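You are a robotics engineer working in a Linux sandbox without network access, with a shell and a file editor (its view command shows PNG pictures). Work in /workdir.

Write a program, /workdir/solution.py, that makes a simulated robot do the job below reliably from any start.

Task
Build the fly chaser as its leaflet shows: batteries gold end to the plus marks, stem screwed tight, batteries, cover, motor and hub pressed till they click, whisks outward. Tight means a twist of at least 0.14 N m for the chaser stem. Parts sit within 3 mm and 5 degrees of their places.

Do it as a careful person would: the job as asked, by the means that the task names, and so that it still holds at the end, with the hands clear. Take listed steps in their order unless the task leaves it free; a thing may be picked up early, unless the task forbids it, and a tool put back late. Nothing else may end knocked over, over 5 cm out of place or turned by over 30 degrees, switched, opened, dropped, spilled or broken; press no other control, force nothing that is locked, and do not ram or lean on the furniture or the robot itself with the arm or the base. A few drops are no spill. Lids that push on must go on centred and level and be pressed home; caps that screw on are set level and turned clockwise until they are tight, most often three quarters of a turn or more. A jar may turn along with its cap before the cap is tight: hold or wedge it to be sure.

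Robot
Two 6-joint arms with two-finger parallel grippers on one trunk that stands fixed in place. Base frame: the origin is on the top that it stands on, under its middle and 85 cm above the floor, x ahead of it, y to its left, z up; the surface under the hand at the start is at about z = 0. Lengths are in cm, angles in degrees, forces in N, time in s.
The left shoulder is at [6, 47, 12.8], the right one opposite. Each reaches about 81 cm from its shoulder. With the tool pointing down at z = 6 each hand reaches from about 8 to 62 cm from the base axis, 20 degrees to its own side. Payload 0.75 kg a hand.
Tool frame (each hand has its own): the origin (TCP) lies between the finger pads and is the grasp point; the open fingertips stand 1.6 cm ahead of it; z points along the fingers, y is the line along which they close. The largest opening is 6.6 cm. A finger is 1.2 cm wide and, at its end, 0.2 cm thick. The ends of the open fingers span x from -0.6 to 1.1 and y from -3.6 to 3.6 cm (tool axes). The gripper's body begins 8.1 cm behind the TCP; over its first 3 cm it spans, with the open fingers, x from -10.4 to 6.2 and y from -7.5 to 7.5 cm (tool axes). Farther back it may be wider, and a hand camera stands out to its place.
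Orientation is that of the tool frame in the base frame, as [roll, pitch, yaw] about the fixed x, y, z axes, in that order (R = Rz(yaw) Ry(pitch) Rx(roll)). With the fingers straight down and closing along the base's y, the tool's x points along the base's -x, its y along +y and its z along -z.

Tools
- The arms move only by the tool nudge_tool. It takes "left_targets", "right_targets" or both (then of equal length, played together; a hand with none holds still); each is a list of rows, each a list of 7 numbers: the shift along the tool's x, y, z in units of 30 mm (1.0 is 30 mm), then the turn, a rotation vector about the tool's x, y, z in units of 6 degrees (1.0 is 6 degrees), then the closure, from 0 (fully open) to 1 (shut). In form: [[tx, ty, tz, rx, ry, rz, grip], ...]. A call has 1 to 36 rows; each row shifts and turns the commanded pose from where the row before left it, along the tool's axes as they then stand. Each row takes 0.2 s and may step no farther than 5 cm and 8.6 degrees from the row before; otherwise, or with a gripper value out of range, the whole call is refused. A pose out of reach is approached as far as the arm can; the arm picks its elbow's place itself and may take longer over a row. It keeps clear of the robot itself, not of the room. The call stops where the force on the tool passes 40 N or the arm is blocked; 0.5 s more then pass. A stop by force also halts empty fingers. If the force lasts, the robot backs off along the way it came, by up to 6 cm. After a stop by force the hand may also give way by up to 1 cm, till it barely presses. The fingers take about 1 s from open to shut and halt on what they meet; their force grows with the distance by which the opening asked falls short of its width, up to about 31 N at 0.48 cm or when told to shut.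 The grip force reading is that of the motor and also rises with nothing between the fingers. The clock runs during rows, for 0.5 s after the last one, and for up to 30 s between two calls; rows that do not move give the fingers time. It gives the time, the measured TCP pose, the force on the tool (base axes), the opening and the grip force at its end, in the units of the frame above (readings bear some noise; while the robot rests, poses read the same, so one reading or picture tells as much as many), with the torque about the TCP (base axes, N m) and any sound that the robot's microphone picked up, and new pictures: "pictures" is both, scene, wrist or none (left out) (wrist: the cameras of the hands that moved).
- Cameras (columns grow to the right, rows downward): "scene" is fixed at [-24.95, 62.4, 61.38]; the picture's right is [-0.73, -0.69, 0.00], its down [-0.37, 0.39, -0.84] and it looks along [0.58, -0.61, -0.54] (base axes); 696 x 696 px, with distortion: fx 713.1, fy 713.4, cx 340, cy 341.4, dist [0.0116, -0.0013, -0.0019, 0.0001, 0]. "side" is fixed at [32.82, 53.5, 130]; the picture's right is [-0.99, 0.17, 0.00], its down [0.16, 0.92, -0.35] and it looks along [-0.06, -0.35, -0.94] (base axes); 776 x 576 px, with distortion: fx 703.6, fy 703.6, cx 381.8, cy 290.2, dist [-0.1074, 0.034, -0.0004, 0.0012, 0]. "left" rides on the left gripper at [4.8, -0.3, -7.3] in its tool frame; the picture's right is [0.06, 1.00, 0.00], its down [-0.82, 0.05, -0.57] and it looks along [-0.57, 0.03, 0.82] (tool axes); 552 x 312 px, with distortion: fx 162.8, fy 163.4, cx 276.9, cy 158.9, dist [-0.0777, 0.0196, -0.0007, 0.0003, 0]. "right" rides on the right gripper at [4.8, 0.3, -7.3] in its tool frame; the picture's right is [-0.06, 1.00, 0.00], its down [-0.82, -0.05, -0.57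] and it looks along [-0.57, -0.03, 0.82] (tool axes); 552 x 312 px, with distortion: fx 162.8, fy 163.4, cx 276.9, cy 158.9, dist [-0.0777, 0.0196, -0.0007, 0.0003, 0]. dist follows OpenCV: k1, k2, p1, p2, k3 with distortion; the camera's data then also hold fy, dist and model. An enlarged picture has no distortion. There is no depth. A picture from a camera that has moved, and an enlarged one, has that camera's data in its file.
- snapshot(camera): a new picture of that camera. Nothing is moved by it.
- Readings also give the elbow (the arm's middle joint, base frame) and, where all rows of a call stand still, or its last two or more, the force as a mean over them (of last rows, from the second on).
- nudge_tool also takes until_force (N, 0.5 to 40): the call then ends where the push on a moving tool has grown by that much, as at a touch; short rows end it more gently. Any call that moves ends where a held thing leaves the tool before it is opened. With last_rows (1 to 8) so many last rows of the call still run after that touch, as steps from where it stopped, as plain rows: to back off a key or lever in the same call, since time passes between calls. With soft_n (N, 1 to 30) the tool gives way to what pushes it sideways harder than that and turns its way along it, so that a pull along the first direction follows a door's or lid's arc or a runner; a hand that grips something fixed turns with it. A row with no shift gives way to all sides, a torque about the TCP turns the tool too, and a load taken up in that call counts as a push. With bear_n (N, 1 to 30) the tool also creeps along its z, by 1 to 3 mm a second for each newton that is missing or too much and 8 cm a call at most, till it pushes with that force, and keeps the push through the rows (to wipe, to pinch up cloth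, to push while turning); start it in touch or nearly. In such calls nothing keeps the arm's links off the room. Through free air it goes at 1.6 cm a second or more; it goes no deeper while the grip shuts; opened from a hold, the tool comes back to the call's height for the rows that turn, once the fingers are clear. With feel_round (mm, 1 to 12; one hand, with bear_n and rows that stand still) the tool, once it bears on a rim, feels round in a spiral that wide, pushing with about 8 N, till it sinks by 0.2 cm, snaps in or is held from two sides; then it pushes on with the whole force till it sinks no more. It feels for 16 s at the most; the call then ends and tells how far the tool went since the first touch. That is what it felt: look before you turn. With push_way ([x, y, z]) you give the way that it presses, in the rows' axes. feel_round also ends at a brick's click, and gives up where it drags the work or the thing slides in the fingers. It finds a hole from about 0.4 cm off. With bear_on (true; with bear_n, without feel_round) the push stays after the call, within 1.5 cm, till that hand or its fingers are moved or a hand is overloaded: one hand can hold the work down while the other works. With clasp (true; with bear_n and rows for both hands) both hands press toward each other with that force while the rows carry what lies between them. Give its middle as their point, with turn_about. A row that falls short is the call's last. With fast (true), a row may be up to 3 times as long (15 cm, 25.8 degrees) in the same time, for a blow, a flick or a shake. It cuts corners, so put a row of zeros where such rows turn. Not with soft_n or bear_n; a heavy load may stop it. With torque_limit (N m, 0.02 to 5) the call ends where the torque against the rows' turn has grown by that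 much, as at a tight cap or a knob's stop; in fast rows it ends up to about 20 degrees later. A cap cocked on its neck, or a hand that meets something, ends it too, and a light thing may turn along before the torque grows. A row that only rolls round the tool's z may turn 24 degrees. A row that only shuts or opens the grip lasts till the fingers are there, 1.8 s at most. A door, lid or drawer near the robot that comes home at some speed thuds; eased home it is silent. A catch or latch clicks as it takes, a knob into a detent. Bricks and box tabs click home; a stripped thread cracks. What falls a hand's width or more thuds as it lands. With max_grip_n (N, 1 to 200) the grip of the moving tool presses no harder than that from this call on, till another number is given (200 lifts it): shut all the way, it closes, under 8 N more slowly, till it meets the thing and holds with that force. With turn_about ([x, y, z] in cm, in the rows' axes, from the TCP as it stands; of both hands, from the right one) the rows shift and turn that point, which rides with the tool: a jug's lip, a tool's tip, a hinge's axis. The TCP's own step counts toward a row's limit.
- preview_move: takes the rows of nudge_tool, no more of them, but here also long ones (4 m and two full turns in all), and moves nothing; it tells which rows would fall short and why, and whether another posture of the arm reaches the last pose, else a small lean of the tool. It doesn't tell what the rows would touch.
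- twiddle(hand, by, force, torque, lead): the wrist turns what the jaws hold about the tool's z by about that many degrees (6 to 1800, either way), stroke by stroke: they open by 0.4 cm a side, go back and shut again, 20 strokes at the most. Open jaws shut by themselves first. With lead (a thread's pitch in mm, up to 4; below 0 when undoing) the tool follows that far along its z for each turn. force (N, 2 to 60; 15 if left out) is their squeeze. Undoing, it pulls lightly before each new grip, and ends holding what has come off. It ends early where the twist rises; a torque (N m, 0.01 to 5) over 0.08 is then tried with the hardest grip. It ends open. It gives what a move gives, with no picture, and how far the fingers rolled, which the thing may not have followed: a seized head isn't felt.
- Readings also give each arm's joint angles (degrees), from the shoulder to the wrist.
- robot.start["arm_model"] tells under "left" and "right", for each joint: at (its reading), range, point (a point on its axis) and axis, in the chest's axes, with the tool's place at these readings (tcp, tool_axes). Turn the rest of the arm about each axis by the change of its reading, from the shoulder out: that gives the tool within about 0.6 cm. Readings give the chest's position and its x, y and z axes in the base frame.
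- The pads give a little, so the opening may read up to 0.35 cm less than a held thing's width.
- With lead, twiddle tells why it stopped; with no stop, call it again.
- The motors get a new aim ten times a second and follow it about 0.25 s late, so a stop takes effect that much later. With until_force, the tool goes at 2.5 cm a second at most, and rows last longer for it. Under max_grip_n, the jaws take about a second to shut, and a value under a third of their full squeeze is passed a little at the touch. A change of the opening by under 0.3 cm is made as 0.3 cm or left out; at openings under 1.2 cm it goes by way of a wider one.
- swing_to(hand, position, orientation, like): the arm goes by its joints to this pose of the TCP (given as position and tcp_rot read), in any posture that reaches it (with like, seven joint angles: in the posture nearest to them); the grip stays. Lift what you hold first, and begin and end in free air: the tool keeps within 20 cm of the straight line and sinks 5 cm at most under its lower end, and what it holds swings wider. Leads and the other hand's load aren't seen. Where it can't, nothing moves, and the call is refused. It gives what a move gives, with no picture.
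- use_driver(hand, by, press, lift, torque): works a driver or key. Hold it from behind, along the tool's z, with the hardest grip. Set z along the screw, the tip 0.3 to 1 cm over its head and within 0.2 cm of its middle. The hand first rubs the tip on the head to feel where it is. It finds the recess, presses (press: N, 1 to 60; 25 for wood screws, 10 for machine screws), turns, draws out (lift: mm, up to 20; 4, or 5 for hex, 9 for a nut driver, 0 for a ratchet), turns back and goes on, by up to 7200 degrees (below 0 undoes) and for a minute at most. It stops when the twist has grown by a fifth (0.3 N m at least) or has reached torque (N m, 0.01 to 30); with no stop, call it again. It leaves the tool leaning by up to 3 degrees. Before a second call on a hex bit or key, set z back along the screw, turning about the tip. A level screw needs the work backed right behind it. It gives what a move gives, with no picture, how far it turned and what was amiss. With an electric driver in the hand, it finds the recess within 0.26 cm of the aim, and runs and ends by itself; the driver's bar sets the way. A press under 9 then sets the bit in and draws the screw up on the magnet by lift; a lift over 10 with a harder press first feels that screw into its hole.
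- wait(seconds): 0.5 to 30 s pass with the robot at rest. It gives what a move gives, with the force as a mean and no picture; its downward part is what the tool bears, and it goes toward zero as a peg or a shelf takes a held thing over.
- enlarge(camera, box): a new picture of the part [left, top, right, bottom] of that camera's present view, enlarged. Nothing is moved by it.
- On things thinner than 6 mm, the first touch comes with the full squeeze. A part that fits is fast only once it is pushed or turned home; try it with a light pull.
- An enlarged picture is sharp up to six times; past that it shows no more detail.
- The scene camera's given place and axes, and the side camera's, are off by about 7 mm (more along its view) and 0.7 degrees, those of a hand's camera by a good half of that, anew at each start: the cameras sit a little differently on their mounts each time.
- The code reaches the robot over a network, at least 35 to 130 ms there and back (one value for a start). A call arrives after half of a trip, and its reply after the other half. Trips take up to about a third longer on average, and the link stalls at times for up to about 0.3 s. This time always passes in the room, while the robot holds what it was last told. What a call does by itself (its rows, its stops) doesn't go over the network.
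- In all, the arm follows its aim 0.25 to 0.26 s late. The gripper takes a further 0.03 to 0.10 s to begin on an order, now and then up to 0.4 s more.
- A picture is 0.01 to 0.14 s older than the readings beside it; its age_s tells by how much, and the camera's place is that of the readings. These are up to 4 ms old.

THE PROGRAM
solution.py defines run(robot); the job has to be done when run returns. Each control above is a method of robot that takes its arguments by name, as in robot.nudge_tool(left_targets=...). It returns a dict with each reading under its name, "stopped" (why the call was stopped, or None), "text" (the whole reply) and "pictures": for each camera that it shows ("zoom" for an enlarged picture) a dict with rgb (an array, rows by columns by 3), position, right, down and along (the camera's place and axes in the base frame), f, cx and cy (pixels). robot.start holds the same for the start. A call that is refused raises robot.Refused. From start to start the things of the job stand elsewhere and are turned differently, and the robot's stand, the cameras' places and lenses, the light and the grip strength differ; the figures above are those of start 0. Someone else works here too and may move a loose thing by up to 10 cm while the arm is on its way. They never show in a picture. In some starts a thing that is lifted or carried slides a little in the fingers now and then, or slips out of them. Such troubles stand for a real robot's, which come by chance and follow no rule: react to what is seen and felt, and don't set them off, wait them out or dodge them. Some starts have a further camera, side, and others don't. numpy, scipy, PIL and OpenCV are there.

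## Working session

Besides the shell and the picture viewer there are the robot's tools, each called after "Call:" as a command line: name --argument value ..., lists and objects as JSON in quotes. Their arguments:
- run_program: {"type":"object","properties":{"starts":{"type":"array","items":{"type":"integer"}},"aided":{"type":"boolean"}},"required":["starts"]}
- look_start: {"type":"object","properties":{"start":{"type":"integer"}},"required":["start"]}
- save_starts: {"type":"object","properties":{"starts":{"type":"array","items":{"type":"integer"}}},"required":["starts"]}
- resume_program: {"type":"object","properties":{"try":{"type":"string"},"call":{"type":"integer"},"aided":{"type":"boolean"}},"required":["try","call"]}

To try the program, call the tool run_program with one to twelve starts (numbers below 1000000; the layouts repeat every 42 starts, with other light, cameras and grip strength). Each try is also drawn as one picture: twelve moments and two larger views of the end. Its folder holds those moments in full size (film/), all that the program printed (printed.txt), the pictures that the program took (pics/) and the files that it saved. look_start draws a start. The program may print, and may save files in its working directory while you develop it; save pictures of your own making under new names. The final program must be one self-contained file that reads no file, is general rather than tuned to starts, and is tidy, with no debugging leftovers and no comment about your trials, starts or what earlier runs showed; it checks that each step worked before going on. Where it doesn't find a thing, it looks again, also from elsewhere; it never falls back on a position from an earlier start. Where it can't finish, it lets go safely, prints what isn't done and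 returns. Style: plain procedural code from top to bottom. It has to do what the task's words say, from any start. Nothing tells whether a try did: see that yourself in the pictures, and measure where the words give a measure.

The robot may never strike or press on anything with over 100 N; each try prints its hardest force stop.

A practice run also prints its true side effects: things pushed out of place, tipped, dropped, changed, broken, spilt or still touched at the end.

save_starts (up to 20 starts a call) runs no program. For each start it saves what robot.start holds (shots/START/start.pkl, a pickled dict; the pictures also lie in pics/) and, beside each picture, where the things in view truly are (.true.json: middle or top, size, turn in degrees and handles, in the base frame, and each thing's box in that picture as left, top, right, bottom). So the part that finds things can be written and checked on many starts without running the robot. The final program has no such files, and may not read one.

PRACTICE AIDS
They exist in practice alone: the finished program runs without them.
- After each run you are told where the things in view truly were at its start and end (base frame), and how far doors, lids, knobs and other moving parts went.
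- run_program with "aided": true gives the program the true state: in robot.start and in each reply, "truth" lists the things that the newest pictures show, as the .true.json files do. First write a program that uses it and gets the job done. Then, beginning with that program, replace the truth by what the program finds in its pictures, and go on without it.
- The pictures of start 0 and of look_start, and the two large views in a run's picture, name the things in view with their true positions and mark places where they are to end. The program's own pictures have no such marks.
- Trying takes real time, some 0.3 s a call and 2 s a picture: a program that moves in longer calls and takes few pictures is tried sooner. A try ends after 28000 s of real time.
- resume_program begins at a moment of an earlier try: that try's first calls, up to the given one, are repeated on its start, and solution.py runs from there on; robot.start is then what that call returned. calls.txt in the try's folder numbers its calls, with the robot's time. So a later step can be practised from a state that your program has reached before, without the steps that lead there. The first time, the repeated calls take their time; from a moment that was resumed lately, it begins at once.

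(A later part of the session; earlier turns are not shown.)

```bash
cd /workdir && sed -n 1,620p dev/built.py
```

```text
"""Builds the fly chaser: batteries, cover, stem, motor, hub and whisks, in the leaflet's order.

The hands' cameras find every part by fitting its shape to the edges in their pictures.  One hand takes the part, hands
it over or lays it down where that is needed, and lowers it into its seat while the other hand's camera watches.
Push fits are pressed till they click and the stem is twisted till it is tight.  A last look checks each part.
"""
from contextlib import suppress
from itertools import islice, product

import cv2
import numpy as np
from numpy.linalg import inv
from scipy.sparse.csgraph import dijkstra
from scipy.spatial import ConvexHull
from scipy.spatial.distance import cdist
from scipy.spatial.transform import Rotation

# ---------------------------------------------------------------------------
# Poses are 4 x 4 matrices; lengths are in cm and angles in degrees.
# ---------------------------------------------------------------------------

X, Y, Z = np.eye(3)


def rot(vector):
    return cv2.Rodrigues(np.radians(np.asarray(vector, float)))[0]


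def rotvec(R):
    return np.degrees(Rotation.from_matrix(R[:3, :3]).as_rotvec())


def pose(R=None, p=(0, 0, 0)):
    T = np.eye(4)
    if R is not None:
        T[:3, :3] = R
    T[:3, 3] = p
    return T


def shift(*p):
    return pose(None, np.ravel(p))


def turn(vector):
    return pose(rot(vector))


def apply(T, points):
    return np.asarray(points, float) @ T[:3, :3].T + T[:3, 3]


def norm(v):
    return np.linalg.norm(v, axis=-1)


def unit(v):
    return np.asarray(v, float) / (norm(v)[..., None] + 1e-12)


def angle(a, b):
    return np.degrees(np.arccos(np.clip(unit(a) @ unit(b), -1, 1)))


def frames(x, z):
    """The rotation, or the stack of them, with this z axis whose x axis is nearest to x."""
    z = unit(z)
    y = unit(np.cross(z, x))
    return np.stack(np.broadcast_arrays(np.cross(y, z), y, z), -1)


def gap(A, B):
    """The shift and the turn, in world axes, that take pose A to pose B."""
    return np.r_[B[:3, 3] - A[:3, 3], rotvec(B[:3, :3] @ A[:3, :3].T)]


def moved(T, step):
    return pose(rot(step[3:]) @ T[:3, :3], T[:3, 3] + step[:3])


def ramp(v, low, high):
    return np.clip((v - low) / (high - low), 0, 1)


# ---------------------------------------------------------------------------
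# Shapes: sets of painted convex solids.  Parts are drawn as they sit in the finished chaser.
# ---------------------------------------------------------------------------

NOTHING, HIDDEN, TEAL, RED, PINK, BLUE, GOLD, BLACK, WHITE, WOOD, HOLE, STEEL, GREEN, PAINTS = range(14)
PLAIN = (TEAL, RED, PINK, BLUE, BLACK, GREEN)
BOTH = (-1, 1)


def box(x, y, z, fillet=0.0):
    """The corners of a box; a single number stands for the span from minus it to it."""
    x, y, z = ((-v, v) if np.isscalar(v) else v for v in (x, y, z))
    corners = np.array([(a, b, c) for a in x for b in y for c in z], float)
    if not fillet:
        return corners
    signs = np.sign(corners - corners.mean(0))
    ways = unit([w for w in np.ndindex(3, 3, 3) if max(w) == 2 and sum(w) != 3])
    return (corners[:, None] + fillet * signs[:, None] * (ways - 1)).reshape(-1, 3)


def lathe(profile, at=(0, 0), n=32):
    """The corners of a round solid about z, from pairs of radius and height."""
    a = np.arange(n) * 2 * np.pi / n
    return np.array([(at[0] + r * c, at[1] + r * s, z) for r, z in profile for c, s in zip(np.cos(a), np.sin(a))])


def along_x(corners):
    return corners[:, [2, 0, 1]]


def make_shape(solids):
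    points, edges, sides, planes, balls = [], [], [], [], []
    for paint, corners in solids:
        hull = ConvexHull(corners)
        face, k = np.nonzero(hull.neighbors > np.arange(len(hull.neighbors))[:, None])
        normals = hull.equations[np.c_[face, hull.neighbors[face, k]], :3]
        bent = np.sum(normals[:, 0] * normals[:, 1], 1) < 0.99999
        edges.append(hull.simplices[face[:, None], (k[:, None] + [1, 2]) % 3][bent] + sum(map(len, points)))
        sides.append(normals[bent])
        points.append(corners)
        planes.append(np.unique(hull.equations.round(5), axis=0).astype(np.float32))
        middle = (corners.min(0) + corners.max(0)) / 2
        balls.append([*middle, norm(corners - middle).max()])
    bounds = np.array([(corners.min(0), corners.max(0)) for corners in points], np.float32)
    points, edges, sides = map(np.concatenate, (points, edges, sides))
    skin = np.linspace(*points[edges.T], 16).reshape(-1, 3)
    skin = skin[np.unique(np.floor(skin / 1.1), axis=0, return_index=True)[1]]
    return dict(solids=solids, points=points, edges=edges, sides=sides, planes=planes, skin=np.c_[skin, np.full(len(skin), 0.3)],
                sharp=np.sum(sides[:, 0] * sides[:, 1], 1) < 0.75, balls=np.array(balls), bounds=bounds,
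                paint=np.array([paint for paint, _ in solids]), spin=np.zeros(3))


HOLDER_X, CELL_Y, STUD_X, DECK_Z, BOARD_Z = -3.0, 1.61, 4.68, 2.19, 0.8
SOCKET_X = 1.99


def base_solids():
    deck, stud = DECK_Z, (STUD_X, 0)
    solids = [(TEAL, box(7.3, 4.48, (0, deck), 0.26)),
              (BLACK, box((-6.3, 0.3), 2.71, (deck - 0.1, deck + 0.01))),
              (BLACK, lathe([(1.41, deck), (1.41, 2.44), (1.36, 2.49)], stud)),
              (STEEL, lathe([(0.375, 2.49), (0.375, 3.73), (0.275, 3.85)], stud, 16))]
    for j in BOTH:
        y = j * CELL_Y
        solids += [(BLACK, box((HOLDER_X + j * 3.13, HOLDER_X + j * 3.41), 3.0, (deck, 4.2))),
                   (GOLD, box((-2.88, -0.36), (y - 0.675, y + 0.675), (deck, deck + 0.02)))]
        for k in BOTH:
            clip = (HOLDER_X + k * 1.5, HOLDER_X + k * 2.1)
            solids += [(BLACK, box((HOLDER_X + k * 1.22, HOLDER_X + k * 3.41), (j * 2.72, j * 3.0), (deck, 4.2))),
                       (BLACK, box(clip, (y - 0.8, y + 0.8), (deck, deck + 0.37))),
                       (STEEL, box((HOLDER_X + k * 2.67, HOLDER_X + k * 3.1), (y - 0.37, y + 0.37), (deck + 0.3, 3.76)))]
            solids += [(BLACK, box(clip, (y + i * 0.8, y + i * 0.95), (deck, deck + 1.2))) for i in BOTH]
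    return solids


def hub_solids():
    solids = [(RED, lathe([(0.895, 0), (0.895, 1.59)])), (RED, box(2.0, 0.5, (0, 1.589))),
              (HOLE, lathe([(0.36, -0.005), (0.36, 1.595)], n=16))]
    for k in BOTH:
        solids += [(RED, box((k * 1.27, k * 2.7), 0.72, (0, 1.59))),
                   (HOLE, box((k * SOCKET_X - 0.415, k * SOCKET_X + 0.415), 0.415, (0.4, 1.595)))]
    return solids


def whisk_solids():
    rim = [(0.8, 0.51), (9.8, 1.39), (13.27, 1.23), (13.75, 1.03), (13.95, 0.55)]
    return [(BLACK, box(0.8, 0.7, (0, 1.6), 0.12)), (BLACK, box(0.4, 0.4, (-1.21, 0.2), 0.1)),
            (PINK, np.array([(x, k * y, z) for x, y in rim for k in BOTH for z in (0.91, 1.09)]))] + [
        (STEEL, lathe([(r, 1.04), (r, 1.1)], (x, 0), 20)) for x, r in ((6.9, 0.59), (9.41, 0.79), (12.12, 0.89))]


def board_solids():
    solids = [(WOOD, box(11.45, 31, (0, BOARD_Z))), (WOOD, box((-2.2, 8.7), (18.15, 18.85), (BOARD_Z, 3.08)))]
    solids += [(WOOD, box((x - 0.68, x + 0.68), (27.37, 28.73), (BOARD_Z, 2.1))) for x in (0.03, 6.52)]
    for y in CRADLES:
        solids += [(WOOD, box((-8.35, -6.35), (y - 0.2, y + 0.2), (BOARD_Z, 1.1)))]
        solids += [(WOOD, box((-7.35 + k * 0.75, -7.35 + k * 1.0), (y - 0.2, y + 0.2), (BOARD_Z, 1.9))) for k in BOTH]
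    return solids


def finger_solids(opening, paint):
    """The two fingers in the tool frame: first their wedges, then their heels."""
    wedge = np.array([(x, y, z) for x, z, ys in ((-0.1, 1.55, (0, 0.08)), (0.93, 1.47, (0, 0.08)),
                                                 (-1.78, -3, (0.46, 1.97)), (1.83, -3, (0.46, 1.97))) for y in ys])
    heel = np.array([(x, y, z) for x, z, out in ((-1.78, -3, 2.0), (1.9, -2.9, 2.3), (2.55, -3.9, 2.6), (2.75, -5, 2.8),
                                                 (1.9, -8, 3.4), (-1.6, -8, 3.2), (-2.7, -5, 2.8)) for y in (0.46, out)])
    return [(tint, (corners + [0, opening / 2, 0]) * [1, k, 1]) for tint, corners in ((paint, wedge), (HIDDEN, heel)) for k in BOTH]


CRADLES = (14.3, 17.9, 23.3, 26.9)
SHAPES = {name: make_shape(solids) for name, solids in dict(
    base=base_solids(),
    battery=[(BLUE, along_x(lathe([(0.64, -2.5), (0.72, -2.42), (0.72, 0.66)], n=24))),
             (GOLD, along_x(lathe([(0.72, 0.66), (0.72, 2.28), (0.64, 2.36)], n=24))),
             (GOLD, along_x(lathe([(0.27, 2.36), (0.27, 2.5)], n=12)))],
    cover=[(WHITE, box(3.75, 3.37, (0, 2.31))), (WHITE, box(2.01, 0.66, (2.0, 3.86), 0.15))],
    stem=[(STEEL, lathe([(1.09, 0), (1.09, 12)])), (HOLE, lathe([(0.44, -0.005), (0.44, 1)], n=16)),
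          (STEEL, lathe([(0.595, 12), (0.595, 13.15), (0.54, 13.31), (0.4, 13.4)], n=20))],
    motor=[(TEAL, lathe([(1.63, 0), (1.7, 0.07), (1.7, 2.98)])), (WHITE, lathe([(1.705, 2.98), (1.705, 3.6)])),
           (TEAL, lathe([(1.7, 3.6), (1.7, 4.13), (1.46, 4.48)])), (HOLE, lathe([(0.64, -0.005), (0.64, 1)], n=20)),
           (STEEL, lathe([(0.25, 4.48), (0.25, 5.53), (0.15, 5.68)], n=12))],
    hub=hub_solids(),
    whisk=whisk_solids(),
    board=board_solids(),
    leaflet=[(WHITE, np.array([(x + d, y, z) for x, z in ((-9.6, 0.75), (4.7, 26.5)) for y in (-21, 21) for d in (0, 0.15)]))],
    scale=[(GREEN, box((-6.9, 8.6), 8.25, (0, 17), 1.0)), (STEEL, box((-8.9, 10.0), 9.9, (19.9, 20.3))),
           (WHITE, along_x(lathe([(7.6, -8.3), (7.6, -6.8)], (0, 8.5))))],
    printer=[(BLACK, box((-9.4, 5.7), 5.9, (0, 7.7), 0.3)), (BLACK, box((-15.7, -9.4), 3.95, (0, 3.05), 0.3)),
             (BLACK, box((-3.75, 5.7), 5.9, (7.7, 10.6), 0.6)), (WHITE, lathe([(1, 7.7), (1, 7.95)], (-7.3, -2.5), 12))],
    table=[(HIDDEN, box(150, 150, (-5, 0)))],
    trunk=[(HIDDEN, lathe([(5.6, 0), (5.6, 8)], n=12)),
           (HIDDEN, np.r_[lathe([(3, 8)], n=8), lathe([(3, 60)], (-18, 0), 8)])] + [
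        (HIDDEN, lathe(profile, (6, 47 * k), 12)) for k in BOTH for profile in ([(11, 0), (11, 1)], [(7, 0), (7, 8), (5, 16)])],
).items()}
SHAPES['battery']['spin'], SHAPES['stem']['spin'], SHAPES['motor']['spin'] = X, Z, Z


def make_body(name, T, **more):
    return dict(name=name, shape=SHAPES[name], T=T, **more)


# ---------------------------------------------------------------------------
# Fitting the shapes to the edges in pictures
# ---------------------------------------------------------------------------

def project(view, points):
    """Pixels and depths of world points in a view."""
    c = apply(inv(view['T']), points)
    depth = c[..., 2]
    return c[..., :2] / np.maximum(depth, 0.3)[..., None] * view['f'] + view['c'], depth


def rays(view, pixels):
    """World directions through pixels, scaled to a depth of 1."""
    d = (np.asarray(pixels, float) - view['c']) / view['f']
    return np.concatenate([d, np.ones_like(d[..., :1])], -1) @ view['T'][:3, :3].T


def in_picture(view, pixels, margin=0):
    height, width = view['rgb'].shape[:2]
    return ((pixels > margin) & (pixels < [width - 1 - margin, height - 1 - margin])).all(-1)


def likeness(rgb, paint):
    """How well colours suit a paint, from 0 to 1."""
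    r, g, b = np.moveaxis(rgb.astype(np.float32), -1, 0)
    top = np.maximum(np.maximum(r, g), b)
    scale = top + 12
    vivid = (top - np.minimum(np.minimum(r, g), b)) / scale
    if paint == TEAL:
        return ramp((np.minimum(g, b) - r) / scale, 0.08, 0.24) * ramp(abs(g - b) / scale, 0.36, 0.22) * ramp(top, 18, 40)
    if paint == RED:
        return ramp((r - g - 1.5 * np.maximum(g - b, 0)) / scale, 0.12, 0.34) * ramp((b - g) / scale, 0.17, 0.08)
    if paint == PINK:
        return ramp((r - g) / scale, 0.1, 0.26) * ramp((b - g) / scale, 0.02, 0.11) * ramp(top, 25, 55)
    if paint == BLUE:
        return ramp((b - np.maximum(r, g)) / scale, 0.1, 0.3)
    if paint == GOLD:
        return ramp((g - b) / scale, 0.2, 0.42) * ramp((r - g) / scale, -0.05, 0.05) * ramp(top, 25, 60)
    if paint == BLACK:
        return ramp(top, 125, 65) * ramp(vivid * scale, 55, 25)
    if paint == WHITE:
        return ramp(top, 45, 120) * ramp(vivid, 0.42, 0.22)
    if paint == WOOD:
        return ramp((r - b) / scale, 0.1, 0.24) * ramp((g - b) / scale, 0.04, 0.12) * ramp((r - g) / scale, 0.0, 0.07)
    if paint == GREEN:
        return ramp((g - np.maximum(r, b)) / scale, 0.1, 0.25)
    if paint == HOLE:
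        return ramp(top, 190, 110)
    return np.full(top.shape, 0.6, np.float32)


def cast(shape, T, origin, directions):
    """Where rays first meet a shape: their depths and the solids that they meet."""
    origin = apply(inv(T), origin)
    directions = (directions @ T[:3, :3]).astype(np.float32)
    depth = np.full(len(directions), np.inf)
    solid = np.full(len(directions), -1)
    facing = np.zeros((len(directions), 3))
    to_balls = shape['balls'][:, :3] - origin
    along = unit(directions) @ to_balls.T
    near = norm(to_balls) ** 2 - along ** 2 < shape['balls'][:, 3] ** 2
    for k in np.flatnonzero(near.any(0)):
        rows, planes = np.flatnonzero(near[:, k]), shape['planes'][k]
        slope = directions[rows] @ planes[:, :3].T + np.float32(1e-9)
        t = (-planes[:, 3] - planes[:, :3] @ origin).astype(np.float32) / slope
        enter = np.where(slope < 0, t, -np.inf)
        face = enter.argmax(1)
        enter = enter[np.arange(len(rows)), face]
        hit = (enter < np.where(slope > 0, t, np.inf).min(1)) & (enter > 0) & (enter < depth[rows])
        depth[rows[hit]], solid[rows[hit]], facing[rows[hit]] = enter[hit], k, planes[face[hit], :3]
    return depth, solid, facing @ T[:3, :3].T


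def cast_all(bodies, origin, directions):
    """Depth, paint and surface normal of what rays meet first among the bodies."""
    depth = np.full(len(directions), np.inf)
    paint = np.full(len(directions), NOTHING)
    facing = np.zeros((len(directions), 3))
    for body in bodies:
        d, solid, n = cast(body['shape'], body['T'], origin, directions)
        hit = d < depth
        depth[hit], paint[hit], facing[hit] = d[hit], body['shape']['paint'][solid[hit]], n[hit]
    return depth, paint, facing


def outline(view, body, bodies, count):
    """Points on a body's visible edges, with the paints on both sides of them."""
    shape, T, eye = body['shape'], body['T'], view['T'][:3, 3]
    ends = shape['points'][shape['edges']]
    front = np.einsum('ijk,ik->ij', shape['sides'], apply(inv(T), eye) - ends[:, 0]) > 0
    edge = np.flatnonzero((front[:, 0] != front[:, 1]) | (front.all(1) & shape['sharp']))
    depth = project(view, apply(T, ends[edge]))[1]
    too_near = np.clip((2 - depth) / np.maximum(depth[:, ::-1] - depth, 0.001), 0, 1)
    ends[edge] += too_near[..., None] * (ends[edge, ::-1] - ends[edge])
    px, depth = project(view, apply(T, ends[edge]))
    size = np.array(view['rgb'].shape[1::-1])
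    length = norm(np.diff(np.clip(px, 0, size), axis=1)[:, 0]).clip(0, 1e4) * (depth.min(1) > 1)
    full = norm(px[:, 1] - px[:, 0]).clip(0, 4000) * (length > 0)
    spacing = max(length.sum() / count, 2.5)
    marks = np.arange(spacing / 2, full.sum(), spacing)
< truncated lines 326-353 >
...colour[:, 7:-1]) / 2
    score = (here > before) * (here >= after) * here ** 2 / (here ** 2 + (6 + 0.05 * norm(colour[:, 4:-4])) ** 2)
    for k in (0, 1):
        own, other = line['paints'][:, k], line['paints'][:, 1 - k]
        for paint in np.unique(own[own != NOTHING]):
            rows = own == paint
            score[rows] *= 0.03 + 0.97 * likeness(sides[k][rows], paint)
            rows &= (other != paint) & (other != HOLE)
            score[rows] *= 1 - (0.85 if paint in PLAIN else 0.3) * likeness(sides[1 - k][rows], paint)
    score[line['crease']] *= 0.5
    line['score'] = score
    line['offset'] = steps[4:-4] + np.clip(0.5 * (after - before) / (2 * here - before - after + 1e-6), -0.5, 0.5)


def pull(view, body, line, blur):
    """How far each outline point is from the picture's edge, and how sure that is."""
    world = apply(body['T'], line['local'])
    px, depth = project(view, world)
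    off = line['offset'] - np.sum((px - line['px']) * line['across'], 1)[:, None]
    weight = line['score'] * np.exp(-0.5 * (off / blur) ** 2)
    weight *= weight / (weight.max(1, keepdims=True) + 1e-9)
    total = weight.sum(1)
    slope = np.column_stack([line['across'] * view['f'], -np.sum(line['across'] * (px - view['c']), 1)])
    slope = slope / np.maximum(depth, 1)[:, None] @ view['T'][:3, :3].T
    return (weight * off).sum(1) / (total + 1e-9), total / (total + 0.25), slope, world


def spread(shift_cm, turn_deg, R=np.eye(3)):
    """The information matrix of a pose that is known to so many cm and degrees along the axes of R."""
    both = np.kron(np.eye(2), R)
    return both @ np.diag(np.r_[np.ones(3) * shift_cm, np.ones(3) * turn_deg] ** -2.0) @ both.T


def fit(views, bodies, reach=12, rigs=(), count=260):
    """Moves the bodies that have an 'info', and the rigs that carry the views, till edges and shapes agree.

    Bodies with 'used' take part, the others only hide things.  Each used body gets a 'match' from 0 to 1, and as
    'proof' the length of its outline that shows better than by chance.  A round body is kept from spinning."""
    used = [b for b in bodies if b.get('used', 'info' in b)]
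    free = [b for b in bodies if 'info' in b] + list(rigs)
    slot = {id(node): slice(6 * k, 6 * k + 6) for k, node in enumerate(free)}
    priors = [node.get('prior', node['T']) for node in free]
    mounts = [inv(v['rig']['T']) @ v['T'] if id(v.get('rig')) in slot else None for v in views]
    lines, H = [], np.zeros((6 * len(free),) * 2)
    for width in [w for w in (reach, reach // 2) if w > 7] + [6, 4]:
        lines = [(v, b, outline(v, b, bodies + v.get('hiders', []), count)) for v in views for b in used]
        lines = [entry for entry in lines if len(entry[2]['px']) > 3]
        for view, body, line in lines:
            edge_scores(view, line, width)
        for blur in np.geomspace(width / 2, max(width / 6, 0.9), 5 if free else 0):
            H, push = np.zeros((6 * len(free),) * 2), np.zeros(6 * len(free))
            for view, body, line in lines:
                error, weight, slope, world = pull(view, body, line, blur)
                J = np.zeros((len(error), len(push)))
                for node, sign in ((body, 1), (view.get('rig'), -1)):
                    if id(node) in slot:
                        J[:, slot[id(node)]] = sign * np.c_[slope, np.radians(np.cross(world - node['T'][:3, 3], slope))]
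                weight = weight / (0.6 * blur) ** 2 / np.sqrt(max(weight.sum() / 12, 1))
                H += J.T @ (J * weight[:, None])
                push += J.T @ (error * weight)
            for node, prior in zip(free, priors):
                spin = np.r_[0, 0, 0, node['T'][:3, :3] @ node['shape']['spin']] if 'shape' in node else np.zeros(6)
                H[slot[id(node)], slot[id(node)]] += node['info'] + 1000 * np.outer(spin, spin)
                push[slot[id(node)]] += node['info'] @ gap(node['T'], prior)
            step = np.linalg.solve(H, push)
            for node in free:
                node['T'] = moved(node['T'], step[slot[id(node)]])
            for view, mount in zip(views, mounts):
                if mount is not None:
                    view['T'] = view['rig']['T'] @ mount
    for body in used:
        own = [(line, pull(view, body, line, 1.2)[1]) for view, shown, line in lines if shown is body]
        body['seen'] = sum(len(sure) for _, sure in own)
        body['proof'] = sum((sure - np.where(line['crease'], 0.13, 0.33)).sum() * line['spacing'] for line, sure in own)
        body['match'] = sum(sure.sum() for _, sure in own) / max(body['seen'], 1) / 0.8
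    for node in free:
        node['cov'] = inv(H)[slot[id(node)], slot[id(node)]]
    return lines


def sight_map(view, bodies):
    """Which pixels are not covered by the fingers or by these bodies."""
    height, width = view['rgb'].shape[:2]
    grid = np.mgrid[2:width:5, 2:height:5].T
    depth = cast_all(bodies + view.get('hiders', []), view['T'][:3, 3], rays(view, grid.reshape(-1, 2)))[0]
    free = cv2.erode(np.isinf(depth).reshape(grid.shape[:2]).astype(np.uint8), np.ones((3, 3)))
    return np.pad(cv2.resize(free, (width - 2, height - 2), interpolation=cv2.INTER_NEAREST), 1)


def nearness_maps(view, radius):
    """For each pixel, whether each paint, and an edge of each of 8 directions, is near."""
    if radius not in view['maps']:
        dx, dy = (cv2.Sobel(view['rgb'], cv2.CV_32F, *d, scale=0.25) for d in ((1, 0), (0, 1)))
        xx, xy, yy = (dx * dx).sum(2), (dx * dy).sum(2), (dy * dy).sum(2)
        power = np.hypot(xx - yy, 2 * xy)
        strength = power / (power + (7 + 0.05 * norm(view['rgb'])) ** 2)
        bins = np.arctan2(2 * xy, xx - yy) * 4 / np.pi
        layers = [likeness(view['rgb'], paint) for paint in range(PAINTS)]
        layers += [strength * (abs((bins - k + 4) % 8 - 4) < 0.8) for k in range(8)]
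        disc = cv2.getStructuringElement(cv2.MORPH_ELLIPSE, (2 * radius + 1,) * 2)
        layers = np.array([cv2.blur(cv2.dilate((255 * layer).astype(np.uint8), disc), (radius | 1,) * 2) for layer in layers])
        layers[[NOTHING, HIDDEN, STEEL, HOLE]] = 255
        view['maps'][radius] = layers
    return view['maps'][radius]


def disc_of(radius, step, plane=(X, Y)):
    grid = np.mgrid[-radius:radius + step / 2:step, -radius:radius + step / 2:step].reshape(2, -1).T
    return grid[norm(grid) <= radius + step / 2] @ np.array(plane)


def search(views, shape, poses, shifts, slack=0.35):
    """Tries a shape at these poses, each with all the shifts.  Returns the best score and shifted pose for each."""
    found = []
    for T in poses:
        body, total, count = dict(shape=shape, T=T), np.zeros(len(shifts)), np.full(len(shifts), 10.0)
        for view in views:
            line = outline(view, body, [body], 60)
            if len(line['px']) < 5:
                continue
            points = apply(inv(view['T']) @ T, line['local']).astype(np.float32)
            maps = nearness_maps(view, 2 ** int(np.clip(np.log2(slack * view['f'] / np.median(points[:, 2])) + 0.5, 0, 4)))
            x, y, z = points.T[:, :, None] + (shifts @ view['T'][:3, :3]).T[:, None].astype(np.float32)
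            _, height, width = maps.shape
            zoom = np.float32(view['f']) / np.maximum(z, 1)
            cell = (y * zoom + np.float32(view['c'][1] + 0.5)).clip(0, height - 1).astype(np.int32) * width
            cell += (x * zoom + np.float32(view['c'][0] + 0.5)).clip(0, width - 1).astype(np.int32)
            bins = PAINTS + np.rint(np.arctan2(*line['across'].T[::-1]) * 8 / np.pi).astype(int) % 8
            edge, left, right = (maps.take(cell + (layer * height * width)[:, None]) for layer in (bins, *line['paints'].T))
            shown = view['open'].take(cell)
            total += ((edge * shown).astype(np.float32) * left * right).sum(0) / 255 ** 3
            count += 0.25 * len(cell) + 0.75 * shown.sum(0)
        best = np.argmax(total / count)
        found.append((total[best] / count[best], shift(shifts[best]) @ T))
    return found


# ---------------------------------------------------------------------------
# The arms: kinematics and clearance
# ---------------------------------------------------------------------------

HANDS = ('left', 'right')
OTHER = dict(left='right', right='left')
SHOULDER = dict(left=np.array([6, 47, 12.8]), right=np.array([6, -47, 12.8]))
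SIGNS = dict(left=np.array([-1, 1, 1, -1, 1, -1]), right=np.ones(6))
LOWEST, HIGHEST = np.array([-175, -104, 2, -175, -105, -175]), np.array([175, 70, 178, 175, 126, 175])
UPPER_ARM, FOREARM, HAND_LENGTH = np.array([5.955, 0, 30]), 30.0, 19.98
MOUNTS = dict(left=pose(rot([-28.05, -26.48, 83.54]), (4.77, -0.27, -7.37)),
              right=pose(rot([-26.78, -28.58, 90.17]), (4.8, 0.27, -7.37)))
FULL_OPENING = 6.6


def hinge(axis, degrees):
    """Turns about the axis with this number, as a stack of poses."""
    i, j = (axis + 1) % 3, (axis + 2) % 3
    T = np.zeros(np.shape(degrees) + (4, 4)) + np.eye(4)
    T[..., i, i] = T[..., j, j] = np.cos(np.radians(degrees))
    T[..., j, i] = np.sin(np.radians(degrees))
    T[..., i, j] = -T[..., j, i]
    return T


def links(hand, joints):
    """The poses of upper arm, forearm and tool, for one set of joint angles or many."""
    a = np.moveaxis(joints * SIGNS[hand], -1, 0)
    upper = shift(SHOULDER[hand]) @ hinge(2, a[0]) @ hinge(1, a[1])
    fore = upper @ shift(UPPER_ARM) @ hinge(1, a[2])
    return upper, fore, fore @ shift(FOREARM * Z) @ hinge(2, a[3]) @ hinge(1, a[4]) @ hinge(2, a[5]) @ shift(HAND_LENGTH * Z)


def tool_at(hand, joints):
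    return links(hand, joints)[2]


def joints_for(hand, T, near=None):
    """Joint angles for tool poses, with the wrist least twisted or nearest to a posture; nan where out of reach."""
    x, y, z = np.moveaxis(T[..., :3, 3] - HAND_LENGTH * T[..., :3, 2] - SHOULDER[hand], -1, 0)
    upper, kink = norm(UPPER_ARM), np.arctan2(UPPER_ARM[0], UPPER_ARM[2])
    cos = (x ** 2 + y ** 2 + z ** 2 - upper ** 2 - FOREARM ** 2) / (2 * upper * FOREARM)
    bend = np.arccos(np.where(abs(cos) < 1, cos, np.nan))
    lean = np.arctan2(np.hypot(x, y), z) - np.arctan2(FOREARM * np.sin(bend), upper + FOREARM * cos)
    arm = np.degrees([np.arctan2(y, x), lean - kink, bend + kink])
    M = hinge(1, -arm[1] - arm[2]) @ hinge(2, -arm[0]) @ T
    both = [np.stack([*arm, *np.degrees([np.arctan2(k * M[..., 1, 2], k * M[..., 0, 2]), k * np.arccos(M[..., 2, 2].clip(-1, 1)),
                                         np.arctan2(k * M[..., 2, 1], -k * M[..., 2, 0])])], -1) * SIGNS[hand] for k in BOTH]
    cost = [abs(q[..., 3:4]) if near is None else abs(q - near)[..., 3:5].sum(-1, keepdims=True) for q in both]
    return np.where(cost[0] < cost[1], *both)


def joint_room(joints):
    """Degrees that a posture keeps from the joints' stops, from the straight elbow and from folding the hand on to the shoulder."""
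    room = np.minimum(np.minimum(joints - LOWEST, HIGHEST - joints).min(-1), joints[..., 2] - 22)
    folded = joints[..., 2] + 0.4 * joints[..., 4] * np.cos(np.radians(joints[..., 3]))
    return np.nan_to_num(np.minimum(room, 176 - folded), nan=-99)


def ball_row(a, b, radius, count):
    return np.column_stack([np.linspace(a, b, count), np.full(count, radius)])


FINGER_BALLS = np.concatenate([ball_row((x0, y, z), (x1, y, z), r, 4) for x0, x1, y, z, r in (
    (-0.4, 0.85, 0.1, 1.48, 0.1), (-0.4, 0.9, 0.18, 1.0, 0.17), (-0.4, 0.9, 0.3, 0.45, 0.26), (-0.45, 0.9, 0.47, -0.2, 0.36),
    (-0.6, 0.95, 0.7, -1.0, 0.5), (-0.8, 1.05, 0.97, -2.0, 0.65), (-1.1, 1.4, 1.3, -3.2, 0.85), (-1.6, 1.7, 1.6, -4.8, 1.15),
    (-0.7, 0.7, 1.9, -6.8, 1.4))])
HAND_BALLS = np.concatenate([
    ball_row((-1.0, -6.1, -9.3), (-1.0, 6.1, -9.3), 1.7, 7), ball_row((1.0, -6.1, -9.3), (1.0, 6.1, -9.3), 1.7, 7),
    ball_row((0, 0, -12.2), (0, 0, -20), 3.5, 4), ball_row((3.2, 0, -9), (5, 0, -8), 1.3, 2),
    ball_row((-6.7, -1.2, -12), (-6.7, 1.2, -12), 1.9, 2), ball_row((-8.9, -1.2, -10.8), (-8.9, 1.2, -10.8), 1.9, 2),
    ball_row((-4, 0, -12), (-4, 0, -12), 1.8, 1)])
FOREARM_BALLS = np.concatenate([ball_row((0, 0, 0), (0, 0, 0), 5, 1), ball_row((0, 0, 4), (0, 0, 27), 3.9, 7)])
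UPPER_BALLS = ball_row((0, 0, 14), (0, 0, 30), 3.6, 5)
FINGERS = 2 * len(FINGER_BALLS)


def carried(T, balls):
    """Balls, given in the frame of a pose or of a stack of poses, in the world."""
    middles = balls[:, :3] @ np.swapaxes(T[..., :3, :3], -1, -2) + T[..., None, :3, 3]
    return np.concatenate([middles, np.broadcast_to(balls[:, 3:], middles.shape[:-1] + (1,))], -1)


def hand_balls(opening):
    return np.concatenate([(FINGER_BALLS + [0, opening / 2, 0, 0]) * [1, k, 1, 1] for k in BOTH] + [HAND_BALLS])


def arm_balls(hand, joints, tool_balls):
    """Balls that cover an arm, beginning with those that ride on its tool."""
    upper, fore, tool = links(hand, joints)
    return np.concatenate([carried(tool, tool_balls), carried(fore, FOREARM_BALLS), carried(upper, UPPER_BALLS)], -2)


def off_box(points, low, high):
    out = np.maximum(low - points, points - high)
    return norm(np.maximum(out, 0)) + np.minimum(out.max(-1), 0)


def clearance(balls, bodies, most=4.0):
    """How far each ball is from the bodies, less the leeway that a body asks for."""
    flat = balls.reshape(-1, 4).astype(np.float32)
    room = np.full(len(flat), most, np.float32)
    for body in bodies:
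        radii = flat[:, 3] + np.float32(body.get('leeway', 0))
        if 'balls' in body:
            local, middles = flat[:, :3], body['balls'][:, :3]
            rows = np.flatnonzero(off_box(local, middles.min(0) - 5, middles.max(0) + 5) - radii < room)
            apart = cdist(local[rows], middles) - body['balls'][:, 3]
            room[rows] = np.minimum(room[rows], apart.min(1) - radii[rows])
            continue
        bounds = body['shape']['bounds']
        local = apply(inv(body['T']), flat[:, :3]).astype(np.float32)
        near = np.flatnonzero(off_box(local, bounds[:, 0].min(0), bounds[:, 1].max(0)) - radii < room)
        for (low, high), planes in zip(bounds, body['shape']['planes']) if len(near) else ():
            apart = off_box(local[near], low, high) - radii[near]
            close = apart < room[near]
            rows = near[close]
            outside = (local[rows] @ planes[:, :3].T + planes[:, 3]).max(1) - radii[rows]
            room[rows] = np.minimum(room[rows], np.maximum(apart[close], outside))
    return room.reshape(balls.shape[:-1])


# ---------------------------------------------------------------------------
# Moving.  Poses and postures are the true ones: the readings plus the offsets found by calibration.
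# ---------------------------------------------------------------------------

STICTION = np.array([0.24, 0.58, 0.46, 0.12, 0.08, 0.3])
STIFFNESS = np.array([1.2, 3.7, 3.2, 1.1, 1.3, 0.4])
NIMBLE = np.array([0.1, 0.08, 0.2, 1, 1, 0])
DOWN = rot(180 * Y)
HOME = {hand: joints_for(hand, pose(DOWN, (24, 0.8 * SHOULDER[hand][1], 30))) for hand in HANDS}
```

```bash
cd /workdir && sed -n 620,960p dev/built.py
```

```text
HOME = {hand: joints_for(hand, pose(DOWN, (24, 0.8 * SHOULDER[hand][1], 30))) for hand in HANDS}
# Ever freer tries at a route: how many postures on the way, how far a held part may rise, and the clearance to keep.
ROUTE_STAGES = ((0, 3, 2.8), (50, 3, 2.8), (80, 7, 2.8), (100, 12, 2.8), (120, np.inf, 2.8), (160, np.inf, 2.0), (250, np.inf, 1.3))
state = {}


class Trouble(Exception):
    """A step did not work."""


class NoWay(Trouble):
    """A move was not begun, as no way was found for it."""


def begin(robot):
    state.clear()
    state.update(robot=robot, reading=robot.start, stirred=False, doubt=0, clicks=0, latched=0, things=[], empty=[], tried=[],
                 random=np.random.default_rng(0))
    for hand in HANDS:
        state[hand] = dict(offsets=np.zeros(6), seat=MOUNTS[hand], mount=MOUNTS[hand], closure=0.0, held=None, command=None,
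                           way=np.zeros(6), came_from=None)


def read_tool(hand):
    reading = state['reading']
    return pose(Rotation.from_euler('xyz', reading[hand + '_tcp_rot'], degrees=True).as_matrix(), reading[hand + '_position'])


def read_joints(hand):
    """The joint readings, sharpened by the finer reading of the tool's place."""
    joints = np.delete(state['reading'][hand + '_joint angles'], 2)
    miss = read_tool(hand)[:3, 3] - tool_at(hand, joints)[:3, 3]
    return joints + np.linalg.lstsq(jacobian(hand, joints)[:3], miss, rcond=0.05)[0]


def jacobian(hand, joints, point=(0, 0, 0)):
    """The shift of a point on the tool, and the tool's turn, per degree of each joint."""
    T = tool_at(hand, joints) @ shift(point)
    return np.column_stack([gap(T, near @ shift(point)) for near in tool_at(hand, joints + 0.01 * np.eye(6))]) / 0.01


def posture(hand):
    return read_joints(hand) + state[hand]['offsets']


def tool(hand):
    return tool_at(hand, posture(hand))


def opening(hand):
    return state['reading'][hand + '_opening']


def listen(reply):
    """Counts the push fits that snap home, less those that pop out again: for the part in work, and for all."""
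    heard = reply.get('heard') or ''
    change = heard.count('snap') - heard.count('pop')
    state.update(clicks=max(state['clicks'] + change, 0), latched=state['latched'] + change)
    return reply


def call(control, commands=None, may_stop=False, **arguments):
    """Uses a control of the robot and keeps the readings, the arms' commands and the places of held things up to date."""
    before, commands = {hand: read_joints(hand) for hand in HANDS}, commands or {}
    try:
        reply = listen(getattr(state['robot'], control)(**arguments))
    except state['robot'].Refused as refusal:
        raise NoWay(f'the robot refused: {refusal}')
    stopped = reply['stopped'] or next((key for key in reply if 'out of reach' in key), '')
    state.update(reading=reply, stirred=control != 'wait')
    for hand in HANDS:
        arm, went = state[hand], read_joints(hand) - before[hand]
        arm['way'] = np.where(abs(went) > 0.12, np.sign(went), arm['way'])
        arm['command'] = None if stopped else commands.get(hand, arm['command'])
        if hand in commands:
            arm['came_from'] = before[hand] + arm['offsets'] if 'force' in stopped and not may_stop else None
    for hand in HANDS:
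        body = state[hand]['held']
        if body is not None:
            body['T'] = tool(hand) @ body['in_hand']
            if opening(hand) < body['width'] - 0.7 or f'({hand} hand): the held thing left' in stopped:
                state[hand]['held'], body['slipped'] = None, True
                raise Trouble(f"the {body['name']} slipped out of the fingers")
    if stopped and not may_stop:
        raise Trouble(stopped.split(';')[0])
    return reply


def sag(hand, joints):
    """How far the arm's weight pulls each joint off its command."""
    return 1.18 * jacobian(hand, joints, -HAND_LENGTH * Z)[2] + 1.05 * jacobian(hand, joints)[2] * [0, 0, 0, 1, 1, 0]


def swing(hand, joints):
    """Goes to a posture along a straight line in joint space; by rows where the robot might choose another posture."""
    now = posture(hand)
    command = joints - state[hand]['offsets'] + sag(hand, joints) + STICTION * np.clip(joints - now, -1, 1)
    T = tool_at(hand, command)
    if min(joints[4], now[4]) > 10 and abs(joints[3]) < 100:
        with suppress(NoWay):
            return call('swing_to', {hand: command}, hand=hand, position=T[:3, 3].tolist(), like=np.insert(command, 2, 0).tolist(),
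                        orientation=Rotation.from_matrix(T[:3, :3]).as_euler('xyz', degrees=True).tolist())
    poses = tool_at(hand, np.linspace(command_of(hand), command, 13))
    count = int(12 * max(max(norm(step[:3]) / 3.5, norm(step[3:]) / 7) for step in map(gap, poses, poses[1:]))) + 2
    for commands in np.array_split(np.linspace(command_of(hand), command, count + 1)[1:], count // 36 + 1):
        send(hand, commands)


def command_of(hand):
    """The joint angles that the arm is told to hold; after a stop they are the measured ones."""
    if state[hand]['command'] is None:
        state[hand]['command'] = read_joints(hand)
    return state[hand]['command']


def send(hand, commands, **options):
    """Runs through commanded joint angles, one row for each."""
    arm = state[hand]
    poses = tool_at(hand, np.vstack([command_of(hand), commands]))
    rows = [[*(D[:3, 3] / 3).tolist(), *(rotvec(D) / 6).tolist(), arm['closure']] for D in inv(poses[:-1]) @ poses[1:]]
    arm['way'] = np.clip(arm['way'] + (commands[-1] - arm['command']) / STICTION, -1, 1)
    return call('nudge_tool', {hand: commands[-1]}, pictures='none', **{hand + '_targets': rows}, **options)


def follow(hand, postures, **options):
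    """Follows postures closely: each joint's command leads by its stiction in the way that it is going."""
    arm = state[hand]
    now = last = posture(hand)
    way, commands = arm['way'], []
    for joints in postures:
        going = abs(joints - last) > 0.08
        way, last = np.where(going, np.sign(joints - last), way), np.where(going, joints, last)
        commands.append(command_of(hand) + joints - now + STICTION * (way - arm['way']))
    return send(hand, np.array(commands), **options)


def lean(hand, force, point, rows=4):
    """Adds a force, in N, to what a point on the tool presses with: each joint is strained by its share."""
    torques = np.degrees(force @ jacobian(hand, posture(hand), point)[:3]) / 100
    return send(hand, command_of(hand) + np.linspace(0, torques / STIFFNESS, rows + 1)[1:], may_stop=True)


def relax(hand):
    """Takes the strain out of an arm that presses or pulls."""
    if state[hand]['command'] is not None:
        joints = read_joints(hand)
        send(hand, np.linspace(state[hand]['command'], joints + sag(hand, joints), 5)[1:], may_stop=True)
        state[hand]['way'] = np.zeros(6)


def line_of(A, B, pace):
    """Evenly spaced poses from A, which is left out, to B."""
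    step = gap(A, B)
    count = int(min(max(norm(step[:3]) / pace, norm(step[3:]) / 6), 35)) + 1
    return np.array([moved(A, step * k / count) for k in range(1, count + 1)])


def glide(hand, T, pace=1.5, **options):
    """Moves the tool along a straight line, by so many cm a row; only the fingers and what they hold may meet things."""
    postures = joints_for(hand, line_of(tool(hand), T, pace), posture(hand))
    if not ((postures > LOWEST) & (postures < HIGHEST) & (postures[:, 2:3] > 15)).all():
        raise NoWay('the way is out of reach')
    room = room_at(hand, np.vstack([posture(hand), postures]), obstacles(hand), HAND_BALLS)
    if room.min() < min(room[0] - 0.5, 0):
        raise NoWay(f'something is in the way of the {hand} hand')
    return follow(hand, postures, **options)


def miss_of(hand, T, point):
    return gap(tool(hand) @ shift(point), T @ shift(point))


def settle(hand, T, point=(0, 0, 0), within=0.15):
    """Glides to a pose and makes up for what the soft joints fall short by."""
    glide(hand, T, 0.8)
    for _ in range(3):
        miss = miss_of(hand, T, point)
        if norm(miss[:3]) < 2 * within and norm(miss[3:]) < 0.9:
            break
        follow(hand, [joints_for(hand, T, posture(hand))])


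def force_on(hand):
    return np.array(state['reading'][hand + '_force'])


def steering(hand, point, way, by):
    """The turns of the light joints that shift a point on the tool by so much across a way."""
    J = (np.eye(3) - np.outer(way, way)) @ jacobian(hand, posture(hand), point)[:3]
    return NIMBLE * np.linalg.lstsq(J * NIMBLE, by, rcond=0.01)[0]


def creep(hand, T, point, way, within, most=0.8, tries=8):
    """Inches along a way till a point on the tool is as far as at pose T, while the light wrist joints steer it.

    The command runs only so many cm ahead of the tool, and no farther once the tool bears on something;
    so many more steps may only steer.  Returns by how much the point falls short."""
    across, lead, idle = np.eye(3) - np.outer(way, way), 0.0, force_on(hand)
    miss = miss_of(hand, T, point)[:3]
    while tries > 0 and (miss @ way > 0.08 or norm(across @ miss) > within):
        bearing = (idle - force_on(hand)) @ way > 5 + 4 * most
        stride = 0.2 if miss @ way > 0.08 and lead < most and not bearing else 0.0
        step = np.linalg.solve(jacobian(hand, posture(hand), point), np.r_[stride * way, 0, 0, 0])
        if norm(across @ miss) > 0.06 or not stride:
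            step += steering(hand, point, way, 0.6 * unit(across @ miss) * min(norm(across @ miss), 0.3))
        send(hand, [command_of(hand) + step])
        before, miss = miss, miss_of(hand, T, point)[:3]
        lead, tries = max(lead + stride + (miss - before) @ way, 0), tries - (0.1 if stride else 2 if bearing else 1)
    return miss @ way


def grip(hand, width):
    arm = state[hand]
    arm['closure'] = float(np.clip(1 - width / FULL_OPENING, 0, 1))
    return call('nudge_tool', pictures='none', **{hand + '_targets': [[0.0] * 6 + [arm['closure']]]})


def things_but(*left_out):
    return [body for body in state['things'] if not any(body is other for other in left_out)]


def arm_body(hand):
    return dict(balls=arm_balls(hand, posture(hand), hand_balls(opening(hand))))


def obstacles(hand, *left_out):
    return things_but(state[hand]['held'], *left_out) + [arm_body(OTHER[hand])]


def tool_balls(hand):
    balls, held = hand_balls(opening(hand)), state[hand]['held']
    return balls if held is None else np.vstack([balls, carried(held['in_hand'], held['shape']['skin'])])


def room_at(hand, postures, bodies, balls=None):
    """The clearance of the arm, and of what it holds, at postures."""
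    return clearance(arm_balls(hand, postures, tool_balls(hand) if balls is None else balls), bodies).min(-1)


def strides(hand, a, b, length):
    """How many pieces a joint move must be cut into for no part of the arm to go farther than a length in each."""
    return int(abs(b - a) @ [0.9, 0.9, 0.7, 0.3, 0.4, 0.22] / length) + 1


def ways_out(hand, joints, count):
    """Random postures that hold the tool above where this one does, turned alike."""
    T = np.tile(tool_at(hand, joints), (count, 1, 1))
    T[:, :3, 3] += state['random'].uniform((-0.4, -0.4, 1), (0.4, 0.4, 1), (count, 3)) * state['random'].uniform(2, 24, (count, 1))
    return joints_for(hand, T, joints)


def wriggle(hand, joints):
    """Postures that lead by small steps from the open to one that lies in a tight place."""
    bodies, balls, random = obstacles(hand), tool_balls(hand), state['random']
    nodes, parents, rooms = joints[None], np.zeros(1, int), room_at(hand, joints[None], bodies, balls)
    for _ in range(70):
        if rooms.max() > 3.5:
            break
        poses = tool_at(hand, nodes)
        picks = np.argsort(-rooms - 0.15 * norm((poses - poses[0])[:, :3, 3]) - random.uniform(0, 2, len(nodes)))[:30].repeat(5)
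        steps = joints_for(hand, np.array([moved(T, random.normal(0, (1, 1, 1, 3, 3, 6))) for T in poses[picks]]), nodes[picks])
        keep = (joint_room(steps) > 3) & (abs(steps - nodes[picks]).max(1) < 20)
        picks, steps = picks[keep], steps[keep]
        room = room_at(hand, np.array([steps, (steps + nodes[picks]) / 2]), bodies, balls).min(0)
        keep = room > np.minimum(rooms[picks], 1.4)
        nodes, parents, rooms = np.vstack([nodes, steps[keep]]), np.r_[parents, picks[keep]], np.r_[rooms, room[keep]]
    chain = [rooms.argmax()]
    while chain[-1]:
        chain.append(parents[chain[-1]])
    return nodes[chain]


def route(hand, start, goal):
    """Postures, joined by straight joint moves, that lead clear of everything to the goal; a part is carried as low as can be."""
    bodies, balls = obstacles(hand), tool_balls(hand)
    ends = room_at(hand, np.array([start, goal]), bodies, balls)
    seeds = np.array([start, goal, (start + goal) / 2, HOME[hand]])
    level = tool_at(hand, seeds[:2])[:, 2, 3].max(initial=10) if state[hand]['held'] is not None else np.inf
    for count, above, margin in ROUTE_STAGES if ends[1] > 0.2 else ():
        vias = np.tile(seeds, (5 * count, 1)) + state['random'].normal((0, -10, 0, 0, 0, 0), (14, 14, 14, 25, 25, 25), (20 * count, 6))
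        vias = np.vstack([ways_out(hand, joints, count // 8) for joints in (start, goal)] + [vias])
        x, _, z = tool_at(hand, vias)[:, :3, 3].T
        vias = vias[(joint_room(vias) > 3) & (vias[:, 2] < 140) & (x > 12) & (z > 4) & (z < level + above)][:count]
        nodes = np.vstack([start, goal, vias[room_at(hand, vias, bodies, balls) > margin] if len(vias) else vias])
        cost = cdist(*[nodes * [1, 1, 1, 0.5, 0.6, 0.3]] * 2) + 20
        free = set()
        for _ in range(150):
            far, before = dijkstra(cost, indices=1, return_predecessors=True)
            if np.isinf(far[0]):
                break
            path = [0]
            while path[-1] != 1:
                path.append(before[path[-1]])
            for a, b in zip(path, path[1:]):
                if (a, b) not in free:
                    way = np.linspace(nodes[a], nodes[b], strides(hand, nodes[a], nodes[b], 3) + 1)
                    places = tool_at(hand, way)[:, :3, 3]
                    needed = np.minimum((ends - 0.3 + 0.15 * cdist(places, tool_at(hand, seeds[:2])[:, :3, 3])).min(1), margin)
                    if places[:, 2].max() > level + above + 1 or (room_at(hand, way, bodies, balls) < needed).any():
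                        cost[a, b] = cost[b, a] = np.inf
                        break
                    free.add((a, b))
            else:
                return nodes[path]
    raise NoWay(f'no free way for the {hand} arm')


def travel(hand, goal):
    """Takes the arm to a posture by a free way."""
    try:
        path = route(hand, posture(hand), goal)
    except NoWay:
        if room_at(hand, goal, obstacles(hand)) < 0.2:
            raise
        way_out, way_in = wriggle(hand, posture(hand)), wriggle(hand, goal)
        path = np.vstack([way_out[:0:-1], route(hand, way_out[0], way_in[0]), way_in[1:]])
    for a, b in zip(path, path[1:]):
        places = tool_at(hand, np.linspace(a, b, 9))[:, :3, 3]
        count = int(max(norm(np.diff(places, axis=0)).sum() / 28, (places[[0, -1], 2].min() - places[:, 2].min()) / 2.5)) + 1
        for joints in np.linspace(a, b, count + 1)[1:]:
            swing(hand, joints)


def park(hand):
    """Takes an empty hand out of the way."""
    if state[hand]['held'] is None and abs(posture(hand) - HOME[hand]).max() > 4:
        travel(hand, HOME[hand])


# ---------------------------------------------------------------------------
# Taking pictures with the hands' cameras
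# ---------------------------------------------------------------------------

def hand_shape(hand):
    """The fingers and the body of a gripper, as they hide things from the other hand's camera."""
    solids = finger_solids(opening(hand), HIDDEN) + [(HIDDEN, box(2.8, 7.6, (-11, -7.8))), (HIDDEN, lathe([(3.5, -11), (3.5, -22)], n=8))]
    return dict(shape=make_shape(solids), T=tool(hand))


def picture(hand, middle=None, half_width=None):
    """An enlarged picture about a pixel of the hand's camera, or its whole view."""
```

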